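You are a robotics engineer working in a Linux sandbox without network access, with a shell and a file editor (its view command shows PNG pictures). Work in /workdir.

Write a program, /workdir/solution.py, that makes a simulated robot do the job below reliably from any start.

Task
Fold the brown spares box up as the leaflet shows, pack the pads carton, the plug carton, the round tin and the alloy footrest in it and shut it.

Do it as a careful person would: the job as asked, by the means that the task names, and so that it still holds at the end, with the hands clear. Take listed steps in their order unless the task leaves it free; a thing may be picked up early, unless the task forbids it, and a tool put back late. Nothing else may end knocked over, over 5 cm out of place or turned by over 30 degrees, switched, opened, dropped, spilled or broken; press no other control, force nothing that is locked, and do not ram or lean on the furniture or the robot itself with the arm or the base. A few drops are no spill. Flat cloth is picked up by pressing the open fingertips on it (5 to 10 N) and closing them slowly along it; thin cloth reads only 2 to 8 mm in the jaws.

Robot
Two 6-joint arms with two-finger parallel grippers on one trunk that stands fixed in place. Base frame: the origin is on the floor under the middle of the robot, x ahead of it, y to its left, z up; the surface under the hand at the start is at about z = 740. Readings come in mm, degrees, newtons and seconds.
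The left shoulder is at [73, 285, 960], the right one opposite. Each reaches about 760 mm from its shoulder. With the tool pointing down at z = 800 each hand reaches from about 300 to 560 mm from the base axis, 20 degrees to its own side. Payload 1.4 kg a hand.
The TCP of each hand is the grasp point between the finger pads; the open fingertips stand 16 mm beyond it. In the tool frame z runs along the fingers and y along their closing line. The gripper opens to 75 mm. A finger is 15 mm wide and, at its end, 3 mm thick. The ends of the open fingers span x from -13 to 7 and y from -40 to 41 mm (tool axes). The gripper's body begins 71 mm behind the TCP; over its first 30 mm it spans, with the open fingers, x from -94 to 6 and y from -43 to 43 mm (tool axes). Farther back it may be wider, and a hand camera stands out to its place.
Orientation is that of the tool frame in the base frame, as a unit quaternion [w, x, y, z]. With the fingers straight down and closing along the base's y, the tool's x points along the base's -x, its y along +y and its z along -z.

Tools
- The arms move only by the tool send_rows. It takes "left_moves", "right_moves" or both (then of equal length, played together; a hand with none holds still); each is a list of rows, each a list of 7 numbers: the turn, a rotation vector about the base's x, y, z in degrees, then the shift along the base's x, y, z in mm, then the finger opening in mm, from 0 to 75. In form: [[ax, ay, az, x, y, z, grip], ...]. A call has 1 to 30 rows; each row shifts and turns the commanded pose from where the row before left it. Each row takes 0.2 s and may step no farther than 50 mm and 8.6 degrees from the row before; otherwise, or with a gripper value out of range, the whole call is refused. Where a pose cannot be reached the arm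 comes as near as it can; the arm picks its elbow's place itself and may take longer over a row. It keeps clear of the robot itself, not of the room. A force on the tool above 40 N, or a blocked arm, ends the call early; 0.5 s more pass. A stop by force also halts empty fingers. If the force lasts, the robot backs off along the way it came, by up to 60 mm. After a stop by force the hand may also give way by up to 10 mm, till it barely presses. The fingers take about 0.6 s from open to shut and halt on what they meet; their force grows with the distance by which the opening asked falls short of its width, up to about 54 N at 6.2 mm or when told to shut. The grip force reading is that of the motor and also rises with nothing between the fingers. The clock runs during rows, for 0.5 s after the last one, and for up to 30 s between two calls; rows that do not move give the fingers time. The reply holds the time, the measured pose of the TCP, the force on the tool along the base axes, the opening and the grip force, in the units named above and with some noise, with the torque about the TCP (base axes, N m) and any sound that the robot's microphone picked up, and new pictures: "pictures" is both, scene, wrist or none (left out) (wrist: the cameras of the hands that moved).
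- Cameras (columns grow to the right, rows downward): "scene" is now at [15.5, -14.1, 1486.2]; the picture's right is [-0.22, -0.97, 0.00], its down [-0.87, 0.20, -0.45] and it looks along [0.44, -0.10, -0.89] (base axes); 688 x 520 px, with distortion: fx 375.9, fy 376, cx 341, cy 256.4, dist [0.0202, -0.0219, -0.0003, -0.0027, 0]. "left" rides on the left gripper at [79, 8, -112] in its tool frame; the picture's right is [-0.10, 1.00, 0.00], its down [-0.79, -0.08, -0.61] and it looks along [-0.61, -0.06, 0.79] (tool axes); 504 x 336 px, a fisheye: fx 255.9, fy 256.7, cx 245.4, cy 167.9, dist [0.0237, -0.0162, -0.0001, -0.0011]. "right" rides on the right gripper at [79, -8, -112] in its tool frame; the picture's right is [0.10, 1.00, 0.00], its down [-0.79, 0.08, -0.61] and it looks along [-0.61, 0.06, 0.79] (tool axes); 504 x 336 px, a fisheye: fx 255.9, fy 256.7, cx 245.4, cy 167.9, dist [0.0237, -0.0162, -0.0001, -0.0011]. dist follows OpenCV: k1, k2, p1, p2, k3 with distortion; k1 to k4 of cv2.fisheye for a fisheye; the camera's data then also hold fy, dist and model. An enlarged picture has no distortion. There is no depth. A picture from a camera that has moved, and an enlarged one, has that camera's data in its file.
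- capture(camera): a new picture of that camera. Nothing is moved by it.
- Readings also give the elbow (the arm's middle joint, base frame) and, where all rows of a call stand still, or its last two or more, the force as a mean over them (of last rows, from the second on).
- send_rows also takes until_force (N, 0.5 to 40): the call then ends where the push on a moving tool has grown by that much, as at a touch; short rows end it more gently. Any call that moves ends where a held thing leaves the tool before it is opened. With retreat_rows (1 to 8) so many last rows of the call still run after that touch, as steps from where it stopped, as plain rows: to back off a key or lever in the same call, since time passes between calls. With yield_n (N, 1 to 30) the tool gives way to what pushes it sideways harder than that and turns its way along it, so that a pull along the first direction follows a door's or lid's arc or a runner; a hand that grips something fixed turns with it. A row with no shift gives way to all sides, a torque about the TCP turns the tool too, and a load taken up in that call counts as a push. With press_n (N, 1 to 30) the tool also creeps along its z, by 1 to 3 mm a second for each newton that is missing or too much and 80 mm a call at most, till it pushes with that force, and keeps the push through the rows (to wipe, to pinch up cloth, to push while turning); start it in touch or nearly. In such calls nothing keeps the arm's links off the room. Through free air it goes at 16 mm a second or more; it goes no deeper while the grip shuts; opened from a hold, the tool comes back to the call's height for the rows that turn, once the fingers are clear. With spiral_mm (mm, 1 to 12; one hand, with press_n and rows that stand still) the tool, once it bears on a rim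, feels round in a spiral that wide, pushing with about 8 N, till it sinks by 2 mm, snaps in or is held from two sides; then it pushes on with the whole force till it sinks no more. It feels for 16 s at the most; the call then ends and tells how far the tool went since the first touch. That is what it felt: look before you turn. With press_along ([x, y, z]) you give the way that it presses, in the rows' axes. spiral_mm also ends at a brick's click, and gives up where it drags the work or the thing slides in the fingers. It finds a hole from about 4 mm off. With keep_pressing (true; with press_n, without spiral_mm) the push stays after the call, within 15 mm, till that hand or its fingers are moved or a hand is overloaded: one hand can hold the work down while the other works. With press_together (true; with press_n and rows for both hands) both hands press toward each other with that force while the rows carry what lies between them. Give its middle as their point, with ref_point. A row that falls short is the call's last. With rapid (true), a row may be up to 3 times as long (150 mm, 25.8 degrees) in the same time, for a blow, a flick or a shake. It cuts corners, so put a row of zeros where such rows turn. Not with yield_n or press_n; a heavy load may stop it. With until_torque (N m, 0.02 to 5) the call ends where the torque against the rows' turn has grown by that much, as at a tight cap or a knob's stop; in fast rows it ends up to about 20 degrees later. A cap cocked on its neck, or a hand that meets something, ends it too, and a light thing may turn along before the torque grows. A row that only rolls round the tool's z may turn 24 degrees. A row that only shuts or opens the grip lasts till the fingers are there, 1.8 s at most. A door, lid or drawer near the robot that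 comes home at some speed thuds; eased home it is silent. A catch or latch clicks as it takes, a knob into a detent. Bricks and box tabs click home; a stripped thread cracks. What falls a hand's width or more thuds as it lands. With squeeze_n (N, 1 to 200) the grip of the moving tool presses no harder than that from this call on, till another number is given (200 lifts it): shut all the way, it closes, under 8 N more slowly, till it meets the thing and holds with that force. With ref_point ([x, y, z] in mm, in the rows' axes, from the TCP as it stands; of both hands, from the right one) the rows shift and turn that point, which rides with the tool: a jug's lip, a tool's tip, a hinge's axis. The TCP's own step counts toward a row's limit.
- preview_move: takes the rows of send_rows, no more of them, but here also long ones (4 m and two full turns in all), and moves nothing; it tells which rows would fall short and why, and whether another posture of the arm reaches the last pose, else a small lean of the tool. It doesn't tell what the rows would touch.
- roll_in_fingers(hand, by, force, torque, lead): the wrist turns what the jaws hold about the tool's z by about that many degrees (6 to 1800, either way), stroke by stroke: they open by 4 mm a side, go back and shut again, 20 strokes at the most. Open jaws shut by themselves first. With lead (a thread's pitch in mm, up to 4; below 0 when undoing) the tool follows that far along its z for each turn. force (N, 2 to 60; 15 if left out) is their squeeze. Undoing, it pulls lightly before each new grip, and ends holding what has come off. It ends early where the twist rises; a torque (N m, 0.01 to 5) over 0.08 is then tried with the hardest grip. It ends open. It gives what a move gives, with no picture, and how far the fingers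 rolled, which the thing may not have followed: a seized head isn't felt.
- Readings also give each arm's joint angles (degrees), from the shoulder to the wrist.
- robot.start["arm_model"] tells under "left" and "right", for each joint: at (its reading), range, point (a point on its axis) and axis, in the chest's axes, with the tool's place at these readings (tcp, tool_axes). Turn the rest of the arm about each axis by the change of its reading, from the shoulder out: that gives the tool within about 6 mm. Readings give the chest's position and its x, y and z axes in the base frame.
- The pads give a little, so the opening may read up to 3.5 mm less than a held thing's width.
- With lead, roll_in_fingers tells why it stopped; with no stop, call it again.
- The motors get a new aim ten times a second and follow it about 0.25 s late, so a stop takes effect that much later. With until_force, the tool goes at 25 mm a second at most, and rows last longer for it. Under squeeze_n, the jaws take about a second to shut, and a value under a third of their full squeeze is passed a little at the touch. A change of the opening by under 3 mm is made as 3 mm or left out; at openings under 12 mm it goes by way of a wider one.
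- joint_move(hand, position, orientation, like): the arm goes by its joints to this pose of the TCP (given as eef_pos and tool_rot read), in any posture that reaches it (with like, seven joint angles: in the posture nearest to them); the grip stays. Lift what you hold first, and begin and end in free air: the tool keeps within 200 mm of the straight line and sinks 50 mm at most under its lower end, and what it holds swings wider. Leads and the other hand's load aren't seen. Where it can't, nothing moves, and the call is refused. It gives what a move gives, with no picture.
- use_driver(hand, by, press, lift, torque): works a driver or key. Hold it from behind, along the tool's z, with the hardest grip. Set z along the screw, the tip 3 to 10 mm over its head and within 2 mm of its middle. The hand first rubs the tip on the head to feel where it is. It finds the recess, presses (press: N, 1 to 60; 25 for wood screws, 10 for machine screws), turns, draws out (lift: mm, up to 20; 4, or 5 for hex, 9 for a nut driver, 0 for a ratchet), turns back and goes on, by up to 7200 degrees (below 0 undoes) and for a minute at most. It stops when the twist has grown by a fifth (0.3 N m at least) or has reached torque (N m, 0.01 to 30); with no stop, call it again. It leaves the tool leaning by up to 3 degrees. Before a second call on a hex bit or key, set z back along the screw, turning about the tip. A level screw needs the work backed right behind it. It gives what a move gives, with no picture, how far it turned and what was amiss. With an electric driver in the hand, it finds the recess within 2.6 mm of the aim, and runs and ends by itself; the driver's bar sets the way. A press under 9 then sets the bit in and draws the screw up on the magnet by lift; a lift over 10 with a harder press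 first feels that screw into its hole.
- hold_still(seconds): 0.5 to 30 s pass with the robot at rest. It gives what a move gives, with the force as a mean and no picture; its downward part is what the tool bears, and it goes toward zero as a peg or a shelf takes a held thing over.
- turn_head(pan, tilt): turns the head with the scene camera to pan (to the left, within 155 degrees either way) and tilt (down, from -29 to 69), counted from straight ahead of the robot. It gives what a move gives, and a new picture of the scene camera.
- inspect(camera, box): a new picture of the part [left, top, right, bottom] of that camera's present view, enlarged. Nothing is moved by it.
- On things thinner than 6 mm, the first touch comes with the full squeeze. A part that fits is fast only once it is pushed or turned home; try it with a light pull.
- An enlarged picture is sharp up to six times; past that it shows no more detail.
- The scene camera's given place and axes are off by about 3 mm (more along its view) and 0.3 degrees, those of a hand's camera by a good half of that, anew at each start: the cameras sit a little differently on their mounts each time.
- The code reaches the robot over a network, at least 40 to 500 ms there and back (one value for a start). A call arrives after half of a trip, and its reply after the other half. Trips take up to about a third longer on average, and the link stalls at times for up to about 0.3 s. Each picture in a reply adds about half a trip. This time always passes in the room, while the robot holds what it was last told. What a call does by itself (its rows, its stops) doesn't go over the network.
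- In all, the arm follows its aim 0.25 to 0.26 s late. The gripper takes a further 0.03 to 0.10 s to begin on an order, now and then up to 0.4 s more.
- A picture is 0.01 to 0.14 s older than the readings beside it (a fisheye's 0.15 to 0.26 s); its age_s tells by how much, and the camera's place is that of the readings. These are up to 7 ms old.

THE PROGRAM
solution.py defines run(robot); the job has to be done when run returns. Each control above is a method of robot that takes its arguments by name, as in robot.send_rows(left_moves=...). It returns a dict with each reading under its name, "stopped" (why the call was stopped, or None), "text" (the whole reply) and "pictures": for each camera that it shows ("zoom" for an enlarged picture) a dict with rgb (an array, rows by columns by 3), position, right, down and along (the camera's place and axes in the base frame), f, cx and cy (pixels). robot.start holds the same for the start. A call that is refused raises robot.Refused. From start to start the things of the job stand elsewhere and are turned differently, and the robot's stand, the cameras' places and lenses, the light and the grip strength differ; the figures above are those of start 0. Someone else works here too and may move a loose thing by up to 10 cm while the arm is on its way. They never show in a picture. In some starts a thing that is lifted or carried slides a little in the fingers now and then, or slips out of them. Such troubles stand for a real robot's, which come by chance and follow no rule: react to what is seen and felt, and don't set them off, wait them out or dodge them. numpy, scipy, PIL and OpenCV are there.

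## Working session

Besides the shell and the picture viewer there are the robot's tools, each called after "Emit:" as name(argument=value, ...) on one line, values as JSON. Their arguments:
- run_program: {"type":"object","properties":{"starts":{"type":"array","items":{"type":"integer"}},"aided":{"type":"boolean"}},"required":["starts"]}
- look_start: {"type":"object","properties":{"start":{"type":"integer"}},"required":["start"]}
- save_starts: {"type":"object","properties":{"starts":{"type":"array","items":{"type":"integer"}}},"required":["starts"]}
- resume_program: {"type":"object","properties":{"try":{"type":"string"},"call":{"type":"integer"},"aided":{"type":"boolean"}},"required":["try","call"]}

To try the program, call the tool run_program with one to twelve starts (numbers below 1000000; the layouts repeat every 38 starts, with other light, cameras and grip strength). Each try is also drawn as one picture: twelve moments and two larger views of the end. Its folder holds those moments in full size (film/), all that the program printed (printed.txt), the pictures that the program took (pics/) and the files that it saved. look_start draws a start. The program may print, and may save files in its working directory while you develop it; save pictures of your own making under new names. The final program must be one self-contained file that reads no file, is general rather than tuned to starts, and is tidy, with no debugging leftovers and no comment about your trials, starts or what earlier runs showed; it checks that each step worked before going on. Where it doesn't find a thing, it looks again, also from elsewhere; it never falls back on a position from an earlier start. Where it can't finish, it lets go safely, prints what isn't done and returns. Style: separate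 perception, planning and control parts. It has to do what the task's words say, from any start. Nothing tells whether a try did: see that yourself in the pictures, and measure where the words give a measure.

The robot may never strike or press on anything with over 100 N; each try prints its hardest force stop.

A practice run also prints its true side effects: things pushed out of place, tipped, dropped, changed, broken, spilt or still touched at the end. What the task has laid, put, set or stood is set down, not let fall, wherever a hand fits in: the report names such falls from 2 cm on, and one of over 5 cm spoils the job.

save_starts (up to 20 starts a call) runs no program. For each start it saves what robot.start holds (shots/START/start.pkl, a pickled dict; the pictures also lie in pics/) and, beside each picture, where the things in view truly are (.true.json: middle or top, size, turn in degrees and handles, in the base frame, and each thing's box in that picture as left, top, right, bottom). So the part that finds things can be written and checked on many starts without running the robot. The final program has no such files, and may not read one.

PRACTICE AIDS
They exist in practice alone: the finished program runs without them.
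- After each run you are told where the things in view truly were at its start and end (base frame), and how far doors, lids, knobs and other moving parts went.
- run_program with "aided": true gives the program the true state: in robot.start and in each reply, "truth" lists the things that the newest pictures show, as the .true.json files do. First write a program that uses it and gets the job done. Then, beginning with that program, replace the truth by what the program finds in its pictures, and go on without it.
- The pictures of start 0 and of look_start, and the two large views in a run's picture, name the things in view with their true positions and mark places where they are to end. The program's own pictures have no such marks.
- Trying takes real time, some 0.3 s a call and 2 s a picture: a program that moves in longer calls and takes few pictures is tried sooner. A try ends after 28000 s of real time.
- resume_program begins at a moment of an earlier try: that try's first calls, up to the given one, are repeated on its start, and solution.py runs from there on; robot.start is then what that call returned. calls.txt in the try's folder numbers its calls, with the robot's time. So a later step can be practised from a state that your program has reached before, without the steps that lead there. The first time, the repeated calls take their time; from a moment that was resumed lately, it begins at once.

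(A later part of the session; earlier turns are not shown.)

```bash
cd /workdir && wc -l lib/*.py exp/*.py && cat lib/h_fold.py
```

```text
   259 lib/a_geom.py
   162 lib/b_model.py
   317 lib/c_vision.py
   305 lib/d_control.py
   166 lib/e_eyes.py
   285 lib/f_plan.py
   162 lib/g_hands.py
   353 lib/h_fold.py
   135 lib/i_pack.py
   125 lib/j_job.py
    36 exp/cal.py
    40 exp/cal2.py
   111 exp/common.py
    29 exp/e1.py
    18 exp/e10.py
    30 exp/e11.py
    33 exp/e12.py
    30 exp/e13.py
    13 exp/e14.py
    26 exp/e15.py
    39 exp/e16.py
     7 exp/e17.py
    24 exp/e18.py
    33 exp/e2.py
    44 exp/e3.py
    61 exp/e4.py
    18 exp/e5.py
    15 exp/e6.py
    21 exp/e7.py
    20 exp/e8.py
    14 exp/e9.py
     2 exp/full.py
     5 exp/lid.py
  2938 total


# ======================================================================
# The job: folding
# ======================================================================

class Folder(Worker):
    """Folds the blank up."""

    def stroke(self, arm, jaw, inset, start, lean):
        """The outer pad bears on the panel's edge and carries it up while the hand rolls inward over its heel."""
        steps = []
        for angle in np.linspace(-3, lean, int(lean / 3.5) + 1)[1:]:
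            heel = np.interp(angle, (5, 20), (inset, 3))
            span = jaw.span(angle, heel, start)
            steps.append(jaw.standing(angle, heel, span, 17 - angle / 10, grip=min(arm.grip, span - 15), inward=2))
        self.bear(arm, steps, 22 - lean / 12, speed=70)
        tell(self.rig, " lever %d %.0f" % (lean, span), arm, jaw.frame, jaw.heel(arm.opening))  # dev

    def pinch(self, arm, jaw, inset, lean):
        """Shut the jaws on the half raised panel and bend it far past upright."""
        path = zip(np.linspace(inset, 5, 5), np.linspace(arm.opening - 6, 0, 5))
        self.bear(arm, [jaw.standing(0, u, max(g, 3), 10, grip=g) for u, g in path] + [jaw.standing(0, 5, 3, 10, wait=0.6)],
                  10, squeeze_n=200)
        tell(self.rig, " pinch", arm, jaw.frame, jaw.heel(arm.opening))  # dev
        steps = [jaw.standing(a, 5, 3, 10 + a / 15) for a in np.linspace(0, lean, 8)]
        for step, angle in zip(steps, np.linspace(0, lean, 8)):
            step.push[3:] += jaw.axis * crease_moment(90 + angle, jaw.length) / 1000
        self.bear(arm, steps + steps[-1:] * 2, 14, speed=100)
        tell(self.rig, " bent %d" % lean, arm, jaw.frame, jaw.heel(arm.opening))  # dev

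    def lever(self, arm, jaw, start, lean, bend):
        """Stand across the crease and work the panel further up. Returns whether the jaws got it by its faces."""
        wide = min(75.0, jaw.depth + 24)
        inset = min(13.0, wide - jaw.depth - 7)
        self.rig.move(arm, jaw.standing(-3, inset, wide, height=60, grip=wide), jaw.standing(-3, inset, wide, height=10), speed=110)
        press = 22 if start < 30 else 14
        self.bear(arm, [jaw.standing(-3, inset, wide, force, wait=0.6, both=True) for force in (3, press - 5, press - 5)], press, speed=40)
        half = inset + 0.42 * jaw.depth - 3
        span = max(half, jaw.span(0, inset, start))
        self.bear(arm, [jaw.standing(-3, inset, span, press - 5, grip=half, wait=0.8, both=True)] * 2, press, squeeze_n=18)
        tell(self.rig, " shut", arm, jaw.frame, jaw.heel(arm.opening))  # dev
        pinched = start > 15 and arm.opening < half + 9
        if pinched:
            self.pinch(arm, jaw, inset, min(lean, bend))
        else:
            self.stroke(arm, jaw, inset, start, min(lean, 42) if start < 5 else lean)
        now, inset, wide = np.degrees(np.arcsin(jaw.frame[:3, 0] @ arm.goal[:3, 2])), 6, 40 if pinched else min(wide, 68)
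        self.rig.move(arm, jaw.standing(now, inset, wide, min(8.0, -arm.push[2]), grip=wide, wait=0.8), squeeze_n=200)
        self.rig.hold_measured([arm], 8)
        self.rig.move(arm, jaw.standing(min(now, 10 if pinched else 30), inset, wide, height=12),
                      jaw.standing(0, inset + 6, wide, height=50), jaw.standing(0, 25, 75, height=75, grip=75), speed=130, free=True)
        return pinched

    def crease(self, name, along, camera, place, tilt=0.0, bend=58, least=55, room=12.0):
        """With the box at this place, lever a flat panel up till the jaws can take it, and bend it that far past upright,
        so that it stays at least that steep. tilt helps the wrist with that last bend."""
        arm, pinched = self.left, False
        for _ in range(14):
            if self.box[name] >= least + 12 * (not pinched):
                return
            self.bring(*place, 22, room=room)
            self.park(self.right)
            stance = name, along, camera, tilt * (self.box[name] > 30)
            above = Straddle(self.box, *stance).standing(0, 25, 75, height=75).pose
            if max(distance(arm.goal, above)[0] / 30, distance(arm.goal, above)[1] / 10) > 1:
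                self.travel(arm, above, 75)
                self.look(arm)
            jaw, start = Straddle(self.box, *stance), self.box[name]
            lean = jaw.greatest_lean(arm, 58 if start > 30 and bend > 20 else 48, self.leaflet)
            pinched = self.lever(arm, jaw, start, lean, bend)
            tell(self.rig, name)  # dev
            self.eyes.touched()
            self.look(arm, **{name: (0, 90 if pinched else min(90, start + 48))})
        raise Failure("the %s panel does not stay up" % name)

    def flatten(self, name, along, spot, press):
        """While the right hand holds the blank at the spot, lay a raised panel over as far as it goes, so that it keeps square."""
        arm, jaw = self.left, Straddle(self.box, name, along, Y)
        reach, outward = jaw.depth - 9, jaw.frame[:3, 0]

        def touch(angle, lean, force):
            pose = jaw.pose(lean, reach * cosd(angle) + 2 * sind(angle), reach * sind(angle) + 3, jaw.heel(0))
            return Step(pose, 0, force * (Z * cosd(angle) - outward * sind(angle)))
        first = jaw.pose(4, reach * cosd(min(self.box[name], 80)) + 16, reach - 4, jaw.heel(0))
        self.travel(arm, raised(first, 40), 0)
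        self.hold(self.right, self.box.pose @ hand(0, (90, 28), (*spot, CARD)), 20)
        self.rig.move(arm, first, touch(90, 2, 1), touch(110, -3, 2), touch(128, -9, 4), touch(144, -15, 5), speed=90)
        tell(self.rig, " over", arm, jaw.frame, jaw.heel(0))  # dev
        self.bear(arm, [touch(152, -18, force) for force in (press / 2, *[press - 5] * 4)], press,
                  along=-Z * 0.92 - outward * 0.39, speed=40)
        tell(self.rig, " pressed", arm, jaw.frame, jaw.heel(0))  # dev
        self.rig.hold_measured([arm], 8)
        self.rig.move(arm, touch(125, -9, 1), touch(100, 0, 0), raised(touch(75, 4, 0).pose, 15), raised(first, 45), speed=120)
        self.lift_off(self.right)
        tell(self.rig, name)  # dev

    def stand_up(self, name, along, spot, press, square):
        """Set a side or a wing upright: crease it, then lay it over."""
        near, y = name.startswith("near"), 120 if PANELS[name].parent == "floor" else -90
        if near:
            self.crease(name, along, Y, (max(400.0, self.bench[0] + 110), y), tilt=20)
        else:
            self.crease(name, along, Y, (372, y), room=50)
        self.flatten(name, along + 22 * (y < 0), spot, press)
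        self.eyes.expect(**{name: square})
        self.travel(self.left, Straddle(self.box, name, along + 45, Y).pose(0, -88, 92, TIP))
        self.look(self.left, **{name: (40, square + 10)})
        if self.box[name] < square - 16:
            raise Failure("the %s panel does not keep square" % name)
        self.eyes.expect(**{name: square})

    def ear_stance(self, arm, name):
        """The way of taking an ear that leaves the arm the most room throughout."""
        holder = self.rig.other(arm)
        around = holder.hulls(holder.goal, 0) + self.leaflet

        def merit(stance):
            poses = [ear_grip(self.box, name, angle, *stance).pose for angle in (12, 40, 75, 110, 148)]
            return min(min(2 * arm.margin(pose), clearance(arm.hulls(pose, 30), around))
                       for pose in poses + [raised(poses[0], 45), raised(poses[2], 45)]) - abs(stance[1]) / 2
        stance = max(((sense, tilt) for sense in (1, -1) for tilt in (0, 14, -14, 22, -22)), key=merit)
        log("  stance", stance, round(merit(stance)))  # dev
        return stance

    def tuck_ear(self, arm, name):
        """Take an ear by its faces and turn it far past square."""
        stance, folds = self.ear_stance(arm, name), {}

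        def grip(angle):
            return ear_grip(self.box, name, max(12, angle), *stance)
        for _ in range(3):
            self.travel(arm, raised(grip(self.box[name]).pose, 45), 50)
            self.look(arm, **folds)
            start = grip(self.box[name]).pose
            self.rig.move(arm, raised(start, 35), start, speed=90, free=True)
            self.rig.move(arm, Step(start, 0, wait=0.8))
            tell(self.rig, " got " + name, arm, self.box.pose)  # dev
            if arm.opening > 1:
                self.rig.move(arm, *(grip(a) for a in (*range(30, 151, 15), 150) if a > self.box[name]), speed=130)
                tell(self.rig, " turned " + name, arm, self.box.pose)  # dev
            turned = arm.opening > 1 and distance(arm.pose, grip(150).pose)[1] < 25
            if turned:
                self.rig.move(arm, *(grip(angle).pose for angle in range(135, 74, -15)), speed=130)
            self.rig.move(arm, Step(arm.goal, 34, wait=0.6), raised(arm.goal, 50), speed=130)
            tell(self.rig, " left " + name)  # dev
            if turned:
                return self.eyes.expect(**{name: 78.0})
            folds = {name: (0, 80)}
        raise Failure("the %s ear does not stay in" % name)

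    def flatten_ear(self, arm, name):
        """Press a back ear flat on its side, so that it keeps square: the back wall would jam on one that stands out."""
        sweep, shut, leave = ear_fold(self.box, name)
        self.travel(arm, sweep[0].pose, sweep[0].grip)
        self.rig.move(arm, *sweep[1:], speed=70)
        tell(self.rig, " swept " + name, arm, self.box.pose)  # dev
        self.rig.move(arm, *shut, squeeze_n=18)
        tell(self.rig, " flat " + name, arm, self.box.pose)  # dev
        flat = arm.opening < 13
        self.rig.move(arm, *leave, speed=90, squeeze_n=200)
        tell(self.rig, " left " + name)  # dev
        if not flat:
            raise Failure("the %s ear has not gone flat" % name)
        self.eyes.expect(**{name: 92.0})

    def tuck_ears(self, arm, names, spot):
        """One hand holds the blank down at the spot while the other turns two ears in."""
        holder, names = self.rig.other(arm), [name for name in names if name not in self.done]
        if names:
            self.travel(arm, self.box.pose @ hand(0, (90 * holder.side, 35), (0, 190 * arm.side, 110)), 50)
            self.hold(holder, self.box.pose @ hand(0, (90 * arm.side, 25), (*spot, CARD)), 20)
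            for name in names:
                if self.box[name] < 60:
                    self.tuck_ear(arm, name)
                if name.endswith("back"):
                    self.flatten_ear(arm, name)
                self.done.add(name)
            self.lift_off(holder)

    def raise_front(self):
        """Bend the front wall's crease, so that the wall stays half raised."""
        arm = self.right
        self.travel(arm, front_wedge(self.box)[0].pose, 0)
        self.hold(self.left, self.box.pose @ hand(0, (-90, 20), (-35, 42, CARD)), 20)
        self.look(arm)
        stop = self.rig.move(arm, *front_wedge(self.box)[:11], speed=80)  # dev
        tell(self.rig, " wedged", arm, Straddle(self.box, "front", 0, -X).frame)  # dev
        stop = stop or self.rig.move(arm, *front_wedge(self.box)[11:], speed=80)
        tell(self.rig, " raised")  # dev
        if stop:
            raise Failure("the fingers did not get under the front wall")
        self.eyes.expect(front=45.0)

    def roll_over(self, arm, steps):
        """Roll the strip down over the ears; where it jams on them, ease off and go again. Returns whether it is down."""
        for _ in range(3):
            self.rig.follow(arm, steps, within=7)
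            tell(self.rig, " rolled z %.0f" % (arm.point(TIP)[2] - TABLE_Z), arm, self.rig.ref)  # dev
            if arm.point(TIP)[2] < TABLE_Z + 47:
                return True
            self.rig.move(arm, Step(raised(steps[0].pose, 12), steps[0].grip, wait=1.0), speed=80)
        return False

    def lock(self, arm):
        """With the double wall in the jaws, bear on it with the palm, and vary the squeeze till the tabs find their slots."""
        tip, self.rig.heard = np.maximum(arm.point(TIP), vec(-np.inf, -np.inf, TABLE_Z + 17)), ""
        self.rig.insist(arm, Step(arm.goal, 0, arm.push), squeeze_n=9)
        for height, press, squeeze in ((66, 0, 9), (58, 6, 9), (56, 14, 9), (55, 21, 9),
                                       *[(54, 26, squeeze) for squeeze in (9, 16, 30, 4, 22, 2, 45, 6)]):
            self.rig.insist(arm, hem_press(self.box, tip, height, press), speed=70, squeeze_n=squeeze)
            tell(self.rig, " palm %d/%d z %.0f" % (press, squeeze, arm.point(PALM)[2] - TABLE_Z), arm, self.rig.ref)  # dev
            if "click" in self.rig.heard:
                break
        self.rig.insist(arm, hem_press(self.box, tip, 62, 0))
        self.rig.move(arm, hem_press(self.box, tip, 66, 0, 30), squeeze_n=200)

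    def roll_front(self):
        """Stand the front wall up, roll its top and inner wall over the ears and press the tabs in."""
        arm = self.right
        self.travel(arm, front_roll(self.box)[0][0].pose, 66)
        if not self.holder:
            self.hold(self.left, self.box.pose @ hand(0, (-90, 20), (-35, 42, CARD)), 20)
        self.look(arm)
        enter, rise, roll, shut = front_roll(self.box)
        self.rig.ref = Straddle(self.box, "front", 0, -X).frame  # dev
        if self.rig.move(arm, *enter, *rise, speed=80):
            raise Failure("the jaws did not get over the front wall")
        tell(self.rig, " risen", arm, self.rig.ref)  # dev
        if self.roll_over(arm, roll):
            for step in shut + shut[-1:]:
                self.rig.insist(arm, step, speed=40)
            tell(self.rig, " squeezed", arm, self.rig.ref)  # dev
            if arm.opening < 15:
                self.lock(arm)
        self.rig.move(arm, Step(arm.goal, 36), raised(arm.goal, 70), speed=100)
        self.lift_off(self.left)
        tell(self.rig, "front")  # dev

    def press_home(self):
        """Press the double wall's top down from above, so that the tabs go in all the way."""
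        arm = self.right
        self.travel(arm, self.box.pose @ hand(90, (0, 0), (0, -83, 95)), 30)
        self.look(arm)
        top = self.box.pose @ hand(90, (0, 0), (0, -83, 56))
        self.rig.move(arm, raised(top, 25), raised(top, 6), speed=70, free=True)
        for press in (4, 20, 33):
            self.rig.move(arm, Step(top, push=-Z * press, wait=0.4), speed=50)
            tell(self.rig, " hem %d" % press, arm, self.box.pose)  # dev
            if arm.point(TIP)[2] < TABLE_Z + 45:
                break
        self.rig.move(arm, top, raised(top, 45), speed=100)
        tell(self.rig, "hem")  # dev

    def lift_lid(self):
        """Take the lid by its flap and bend the back wall's crease so far that a hand fits under the lid."""
        arm = self.left

        def grip(back, bend=0):
            return flap_grip(self.box, back, self.box["lid"] + bend)
        self.travel(arm, drawn_back(grip(self.box["back"]), 55), 40)
        self.look(arm, flap=(30, 75))
        start = self.box["back"]
        self.rig.move(arm, drawn_back(grip(start), 40), grip(start), speed=80, free=True)
        self.rig.move(arm, Step(grip(start), 0, wait=0.8))
        tell(self.rig, " got flap", arm, self.box.pose)  # dev
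        if arm.opening > 1:
            lift = [Step(grip(back, min(9, back / 2)), push=Z * 1.5) for back in range(8, 49, 8) if back > start]
            self.rig.move(arm, *takewhile(lambda step: arm.margin(step.pose) > 2, lift), speed=110)
            tell(self.rig, " lifted", arm, self.box.pose)  # dev
            self.rig.move(arm, grip(30, 4), grip(21), speed=110)
        self.rig.move(arm, Step(arm.goal, 40, wait=0.6), drawn_back(arm.goal, 55), speed=110)
        tell(self.rig, " let go")  # dev

    def push_lid(self, *rows):
        """Waypoints for the shut fingers that go under the raised lid and then follow it: folds, reach, lean and push."""
        low = max(4.0, self.box["back"] - 14)
        first = frame(pos=self.box.pose[:3, 1] * 75) @ lid_touch(self.box, low, 0, 150, -55).pose
        self.travel(self.left, first, 0)
        return [lid_touch(self.box, back, max(lid, self.box["lid"]), *touch) for back, lid, *touch in
                ((low, 0, 150, -55), *(row for row in rows if row[0] > low + 10))]

    def raise_back(self):
        """Stand the back wall upright, and let it down again as far as it springs."""
        arm = self.left
        self.hold(self.right, self.box.pose @ hand(0, (90, 25), (-20, -20, CARD)), 15)
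        if self.box["back"] < 14:
            self.lift_lid()
            self.eyes.expect(back=20.0)
            self.look(arm, back=(0, 40))
        if self.box["back"] > 10:
            path = self.push_lid((30, 6, 135, -55), (50, 8, 115, -50), (70, 9, 105, -48, 2), (93, 12, 100, -48, 2))
            self.rig.move(arm, *path, speed=110)
            tell(self.rig, " upright", arm)  # dev
            self.rig.move(arm, *(lid_touch(self.box, back, 0, reach, -50, 0) for back, reach in ((70, 105), (48, 115), (30, 140))),
                          speed=130)
            self.rig.move(arm, frame(pos=self.box.pose[:3, 1] * 70) @ arm.goal)
            self.eyes.expect(back=44.0)
        self.lift_off(self.right)
        tell(self.rig, "back")  # dev

    def lower_lid(self):
        """While the right hand steadies the box, the left stands the back wall up and brings the lid half down."""
        box = self.box
        path = self.push_lid((50, 8, 110, -48), (70, 10, 95, -48, 1.5, 36), (92, 12, 86, -48, 2.4, 72), (92, 30, 86, -48, 2.8, 72))
        self.hold(self.right, over_front(box, -16, 60).pose, 12)
        self.rig.move(self.left, *path, lid_stance(box, 41, 2.5, 3), lid_stance(box, 50, 3, 2.5), speed=90)
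        tell(self.rig, " half", self.left, box.pose)  # dev
        self.rig.hold_measured([self.right], 8)
        self.holder = None
        self.rig.move(self.right, over_front(box, 15, 78), over_front(box, 45, 90), speed=130)

    def steer_flap(self):
        """The back of the right finger bends the flap by its edge, and guides it down as the left hand lowers the lid.
        Returns whether the flap has gone inside the front wall."""
        left, right, box, back = self.left, self.right, self.box, self.box.pose[:3, 1]
        self.rig.move_both({left: [lid_stance(box, 64, 3.5, 1.5)], right: [over_front(box, 40, 80, -15)]}, speed=90, free=True)
        tell(self.rig, " low", left, box.pose)  # dev
        seat, extra = left.miss @ back, 0.0
        for lid, down, *place, push in ((64, 3.5, 9, 80, -15, 1), (64, 6, -4, 68, -15, 4.5), (64, 10, -15, 63, -19, 5),
                                        (69, 11, -16, 62, -26, 5), (73, 11, -16, 61, -35, 5), (78, 11, -15, 61, -42, 6)):
            for _ in range(3):
                if self.rig.move_both({left: [lid_stance(box, lid, down, push + 0.5)],
                                       right: [over_front(box, *place, push + extra)]}, speed=50):
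                    raise Failure("the hands were stopped at the lid")
                short = max(0.0, left.miss @ back - seat) - right.miss @ back
                extra = np.clip(extra + 0.15 * short, -3, 5)
                tell(self.rig, " flap %d/%d short %.0f extra %.1f" % (lid, place[0], short, extra), right, box.pose)  # dev
                tell(self.rig, "   left", left, box.pose)  # dev
                if short < 4:
                    break
        inside = short < 8 and right.miss[2] < 12
        out = frame(pos=right.miss) @ right.goal
        self.rig.move_both({left: [lid_stance(box, lid + 3 * inside, 6, 3, 55)] * 2,
                            right: [frame(pos=back * -14 + Z * 6) @ out, frame(pos=back * -50 + Z * 20) @ out]}, speed=50)
        tell(self.rig, " out %s" % inside, left, box.pose)  # dev
        return inside

    def shut_lid(self):
        """Bring the lid down with its flap inside the front wall, and press it home."""
        self.lower_lid()
        if not any(self.steer_flap() for _ in range(3)):
            raise Failure("the flap does not go inside the front wall")
        box, right = self.box, self.right
        self.rig.move(right, over_front(box, 30, 115, -50), over_front(box, -25, 108, -35), speed=110, free=True)
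        for press in (3, 7, 13):
            self.rig.move(right, *[over_front(box, -25, 56, -35, 0, press)] * 2, speed=40)
            tell(self.rig, " home %d" % press, right, box.pose)  # dev
            if right.miss[2] < 0.5:
                break
        self.rig.move(self.left, self.left.goal, drawn_back(self.left.goal, 60), speed=70)
        self.rig.move(right, over_front(box, -25, 58, -35), over_front(box, -10, 120, -35), speed=60)
        tell(self.rig, "shut")  # dev
```

```bash
cd /workdir && cat lib/d_control.py
```

```text
# ======================================================================
# Control: the two arms
# ======================================================================

STIFFNESS = vec(80, 80, 80, 22, 15, 15)
FRICTION_LAG = vec(0.33, 1.1, 0.8, 0.7, 0.55, 0.55)
WRIST_DELAY = vec(0, 0, 0, 0.17, 0.16, 0.13)
LINK_FLEX = 0.11
MOST_GIVE = 12.0
ROW_TIME = 0.2
TIP = vec(1.5, 0, 16)
STAND = (((-44, 0, -60), 232, 930), ((84, 0, -122), 194, 893))


class Failure(Exception):
    """A step cannot be done or did not work."""


class PoseError:
    """Learns how the true tool pose differs from the one read: joint offsets, sag, play, and the seat of base and hand."""

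    SPREADS = np.r_[[1.5] * 6, 0.01, 0.08, 0.12, 0.25, 0.4, 0.2, [0.05] * 6, [2.5] * 3, [0.25] * 3, [6.0] * 3,
                    0.4, 0.6, 0.3]
    TYPICAL = np.r_[[0.0] * 6, 0, 0.03, 0.1, 0.35, 0.4, 0, -0.14, -0.03, 0, 0, -0.13, -0.1, [0.0] * 9, 0, -1.1, 0]
    MASSES = ((1, 1, vec(0, 0, 132), 1.5), (2, 2, vec(122, 0, 55), 1.0), (3, 3, vec(50, 0, 20), 0.5),
              (4, 4, vec(0, 0, -40), 0.4), (5, 4, vec(80, 0, -50), 0.7))

    def __init__(self, kin):
        self.kin = kin
        self.mean, self.cov = self.TYPICAL.copy(), np.diag(self.SPREADS ** 2)

    def gravity(self, q):
        motions, torques = self.kin.links(q), np.zeros(6)
        for link, origin, offset, mass in self.MASSES:
            centre = apply(motions[link], self.kin.points[origin] + offset)
            for j in range(link + 1):
                axis, arm = motions[j][:3, :3] @ self.kin.axes[j], centre - apply(motions[j], self.kin.points[j])
                torques[j] += (axis[1] * arm[0] - axis[0] * arm[1]) * 9.81e-3 * mass
        return torques

    def basis(self, q, heading):
        jac, tool = self.kin.jacobian(q), self.kin.forward(q)
        swing = np.radians(np.cross(np.eye(3), tool[:3, 3] - self.kin.base)).T
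        return np.c_[jac, jac * self.gravity(q), jac * heading, np.kron(np.eye(2), tool[:3, :3]),
                     np.block([[np.eye(3), swing], [np.zeros((3, 3)), np.eye(3)]])]

    def true_pose(self, q, heading):
        """The joints' share of the error is applied exactly, the seats' share to first order."""
        m = self.mean
        tool = self.kin.forward(q + m[:6] + m[6:12] * self.gravity(q) + m[12:18] * heading)
        return frame(pos=m[24:27]) @ about(self.kin.base, m[27:30], 1.0) @ tool @ frame(turn(m[21:24]), m[18:21])

    def spreads(self, q):
        basis = self.basis(q, np.zeros(6))
        variance = np.diag(basis @ self.cov @ basis.T)
        return np.sqrt(variance[:3].max()) + 1.0, np.sqrt(variance[3:].max()) + 0.3

    def learn(self, q, heading, seen, cov, centre, doubt):
        """seen: the tool's pose as a picture of the box gives it; doubt: covariance of the box's x, y and yaw.
        Returns the box's share of the miss and the doubt that is left, or None if the miss is past belief."""
        expected, size = self.true_pose(q, heading), len(self.mean)
        miss = np.r_[seen[:3, 3] - expected[:3, 3], rotvec(seen[:3, :3] @ expected[:3, :3].T)]
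        swing = np.r_[np.radians(np.cross(Z, seen[:3, 3] - centre)), Z]
        basis = np.c_[self.basis(q, heading), -np.eye(6)[:, :2], -swing]
        prior = block_diag(self.cov, doubt)
        noise = cov + np.diag([0.6 ** 2] * 3 + [0.12 ** 2] * 3)
        weight = np.linalg.inv(basis @ prior @ basis.T + noise)
        gain = prior @ basis.T @ weight
        step, left = gain @ miss, prior - gain @ basis @ prior
        LAST["chi"] = miss @ weight @ miss, (step[size:] / np.sqrt(np.diag(doubt) + 1e-6)).round(1)  # dev
        if np.linalg.norm(step[size:size + 2]) > 5 + 3 * np.sqrt(doubt[0, 0]):
            return None
        self.mean, self.cov = self.mean + step[:size], left[:size, :size]
        return step[size:], left[size:, size:]


def read_pose(reply, name):
    w, x, y, z = reply[name + "_tool_rot"]
    return frame(Rotation.from_quat([x, y, z, w]).as_matrix(), reply[name + "_eef_pos"])


class Arm:
    """One arm's state: what it was told (aim), what it is meant to reach (goal) and where it truly is (pose)."""

    def __init__(self, name, start):
        self.name, self.side = name, 1 if name == "left" else -1
        self.kin = Kinematics(start["arm_model"][name], vec(*start["chest position"]))
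        self.error = PoseError(self.kin)
        self.mount = inverse(read_pose(start, name)) @ View(start["pictures"][name]).given
        self.heading, self.trim = np.zeros((2, 6))
        self.stand_room = 8.0
        self.q = self.kin.solve(read_pose(start, name))[0]
        self.read(start)
        self.grip = float(np.clip(self.opening, 0, 75))
        self.forget_aim()

    def read(self, reply):
        q = self.kin.solve(read_pose(reply, self.name))[0]
        self.heading = np.clip(self.heading + (q - self.q) / 0.4, -1, 1)
        self.q, self.opening = q, reply[self.name + "_opening"]
        self.force, self.squeeze = vec(*reply[self.name + "_ft_force"]), reply[self.name + "_finger_force"]
        if self.name + "_joint angles" in reply:
            self.posture = list(reply[self.name + "_joint angles"])

    def forget_aim(self):
        """After a stop the robot holds the pose that it has reached."""
        self.aim, self.goal_q, self.goal = self.kin.forward(self.q), self.q, self.pose
        self.lead, self.push = np.zeros((2, 6))

    @property
    def pose(self):
        return self.error.true_pose(self.q, self.heading)

    def point(self, at):
        """Where a point of the tool truly is, with the links bent by the present push."""
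        return apply(self.error.true_pose(self.q - LINK_FLEX * self.give(self.q, self.push), self.heading), at)

    @property
    def miss(self):
        """Where the fingertips are, from where they are meant to be."""
        return self.point(TIP) - apply(self.goal, TIP)

    def joints_for(self, pose):
        """The readings at which the tool truly has this pose."""
        wanted = pose
        for _ in range(3):
            q, margin = self.kin.solve(wanted)
            wanted = pose @ inverse(self.error.true_pose(q, np.zeros(6))) @ self.kin.forward(q)
        return self.kin.solve(wanted)

    def margin(self, pose, room=0.0):
        """Above 0 if the arm reaches the pose without meeting a joint's limit, and with this room to the robot's stand."""
        q, margin = self.joints_for(pose)
        for point, front, top in STAND:
            x, _, z = apply(self.kin.forward(q), point)
            margin = min(margin, (max(x - front, z - top) - room) / 2)
        return margin

    def hulls(self, pose, opening):
        """Hand and arm as convex point sets, with the tool at this pose."""
        return [apply(pose, part) for part in hand_parts(opening)] + arm_parts(self.kin, self.kin.solve(pose)[0])

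    def give(self, q, push):
        """By how many degrees the joints yield while the tool exerts this force (N) and torque (N m)."""
        jac = self.kin.jacobian(q)
        give = np.degrees((np.degrees(jac[:3].T @ push[:3]) / 1000 + jac[3:].T @ push[3:]) / STIFFNESS)
        return give / max(1.0, np.abs(give).max() / MOST_GIVE)

    def shortfall(self, play=2.0):
        """By how far the fingertips fall short of their goal, and the further push that would make up for it."""
        short = -self.miss
        lever = self.goal[:3, :3] @ TIP
        jac = self.kin.jacobian(self.q)
        swing = np.degrees(jac[:3]) + np.cross(jac[3:].T, lever).T
        force = np.linalg.solve(swing / STIFFNESS @ swing.T / 1000, short - np.clip(short, -play, play))
        return np.linalg.norm(short), np.r_[force, np.cross(lever, force) / 1000]

    def sample(self, steps, speed):
        """Joint angles, opening and push for each row along straight legs between the waypoints."""
        samples, pose, grip, push = [], self.goal, self.grip, self.push
        for step in steps:
            shift, angle = distance(pose, step.pose)
            target = grip if step.grip is None else step.grip
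            count = int(np.ceil(max(shift / (ROW_TIME * speed), angle / min(6.0, 0.06 * speed), abs(target - grip) / 25,
                                    np.linalg.norm((step.push - push)[:3]) / 4, step.wait / ROW_TIME, 0.5) - 1e-6))
            for share in np.arange(1, count + 1) / count:
                q, margin = self.joints_for(blend(pose, step.pose, share))
                if margin < -1:
                    raise Failure("the %s arm cannot reach %s" % (self.name, np.round(step.pose[:3, 3])))
                samples.append((q, grip + (target - grip) * share, push + (step.push - push) * share))
            pose, grip, push = step.pose, target, step.push
        return samples

    def swing(self, poses, grip, speed):
        """Samples that go from pose to pose by the joints."""
        samples, q = [], self.goal_q
        for pose in poses:
            target, margin = self.joints_for(pose)
            if margin < -1:
                raise Failure("the %s arm cannot reach %s" % (self.name, np.round(pose[:3, 3])))
            shift, angle = distance(self.kin.forward(q), self.kin.forward(target))
            count = int(max(shift / (ROW_TIME * speed), angle / 7, np.abs(target - q).max() / 7)) + 1
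            samples += [(q + (target - q) * share, grip, np.zeros(6)) for share in np.arange(1, count + 1) / count]
            q = target
        return samples

    def rows(self, samples):
        """The samples as rows, led ahead by the friction's lag, the wrist's delay and the yield under the push."""
        rows, samples = [], samples + samples[-1:]
        for n, (q, self.grip, self.push) in enumerate(samples):
            rate = (samples[min(n + 1, len(samples) - 1)][0] - self.goal_q) / (2 * ROW_TIME)
            self.lead = np.clip(self.lead + (q - self.goal_q) / 0.15, -1, 1)
            self.goal_q = q
            command = q + FRICTION_LAG * self.lead + WRIST_DELAY * rate + self.trim
            command += (1 + LINK_FLEX) * self.give(q, self.push)
            aim = self.kin.forward(np.clip(command, *self.kin.limits.T))
            row = np.r_[rotvec(aim[:3, :3] @ self.aim[:3, :3].T), aim[:3, 3] - self.aim[:3, 3]]
            row /= max(1.0, np.linalg.norm(row[:3]) / 8.55, np.linalg.norm(row[3:]) / 49.5)
            self.aim = frame(turn(row[:3]) @ self.aim[:3, :3], self.aim[:3, 3] + row[3:])
            rows.append([*map(float, row), float(np.clip(self.grip, 0, 75))])
        self.goal = self.error.true_pose(self.goal_q, np.zeros(6))
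        return rows


class Step:
    """A waypoint: true tool pose, finger opening (None: unchanged), the force that the tool's point at pushes with
    (or force and torque about the TCP), and the least time for the leg."""

    def __init__(self, pose, grip=None, push=(0, 0, 0), at=(0, 0, 16), wait=0.0):
        self.pose, self.grip, self.wait = pose, grip, wait
        self.push = push if len(push) == 6 else np.r_[push, np.cross(pose[:3, :3] @ at, push) / 1000]


class Rig:
    """Sends paths to the robot and keeps both arms' state."""

    def __init__(self, robot):
        self.robot = robot
        self.left, self.right = Arm("left", robot.start), Arm("right", robot.start)
        self.arms = (self.left, self.right)
        self.reply, self.heard = robot.start, ""

    def other(self, arm):
        return self.right if arm is self.left else self.left

    def take(self, reply):
        self.reply = reply
        self.heard += "".join(line for line in reply.get("text", "").splitlines() if line.startswith("heard"))
        for arm in self.arms:
            if arm.name + "_eef_pos" in reply:
                arm.read(reply)
        return reply

    def move(self, arm, *steps, **options):
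        return self.move_both({arm: steps}, **options)

    def move_both(self, paths, speed=150.0, free=False, **options):
        """Follow the waypoints at speed mm a second; free: they end in free air, where the miss trims the joints.
        Returns why the robot stopped early, or None."""
        return self.play({arm: arm.sample([s if isinstance(s, Step) else Step(s) for s in steps], speed)
                          for arm, steps in paths.items()}, free, **options)

    def insist(self, arm, step, **options):
        """Card that shifts in the jaws stops a call: go on to the waypoint all the same."""
        for _ in range(3):
            stop = self.move(arm, step, **options)
            if "left the tool" not in (stop or ""):
                return stop
        return None

    def follow(self, arm, steps, speed=80.0, within=5.5, most=8.0):
        """Go from waypoint to waypoint against a load that is not well known: push on by what the arm falls short."""
        extra = np.zeros(6)
        for step in steps:
            for _ in range(2):
                stop = self.insist(arm, Step(step.pose, step.grip, step.push + extra, wait=step.wait), speed=speed)
                tell(self, "  follow %s" % extra[:3].round(), arm, self.ref)  # dev
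                if stop:
                    return stop
                short, push = arm.shortfall()
                extra = 0.8 * extra + 0.8 * push
                extra /= max(1.0, np.linalg.norm(extra[:3]) / most)
                if short < within:
                    break
            if short > 3 * within:
                return "blocked"
        return None

    ref = None  # dev

    def play(self, plans, free=False, **options):
        length = max(len(samples) for samples in plans.values())
        for part in np.array_split(np.arange(length), int(np.ceil(length / 29))):
            moves = {arm.name + "_moves": arm.rows([samples[min(n, len(samples) - 1)] for n in part])
                     for arm, samples in plans.items()}
            reply = self.take(self.robot.send_rows(**moves, **options))
            if reply["stopped"]:
                for arm in self.arms:
                    arm.forget_aim()
                return reply["stopped"]
            if "out of reach" in reply["text"]:
                log("OUT OF REACH", [v for k, v in reply.items() if "out of reach" in k])  # dev
                for arm in plans:
                    arm.stand_room = min(16.0, arm.stand_room + 4)
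                return self.hold_measured(plans)
        for arm in plans if free else ():
            arm.trim = np.clip(arm.trim + 0.3 * np.clip(arm.goal_q - arm.q, -0.8, 0.8), -1.0, 1.0)
        return None

    def hold_measured(self, arms, rise=15.0):
        """After a call that fell short the aim is not known: set it anew a little above the present pose."""
        for arm in arms:
            pose = frame(pos=Z * rise) @ arm.kin.forward(arm.q)
            x, y, z, w = Rotation.from_matrix(pose[:3, :3]).as_quat()
            try:
                self.take(self.robot.joint_move(hand=arm.name, position=pose[:3, 3].tolist(), orientation=[w, x, y, z],
                                                like=arm.posture))
            except self.robot.Refused as refusal:
                log("REFUSED", refusal)  # dev
                pose = arm.kin.forward(arm.q)
            arm.forget_aim()
            arm.aim = pose
        return "out of reach"
```

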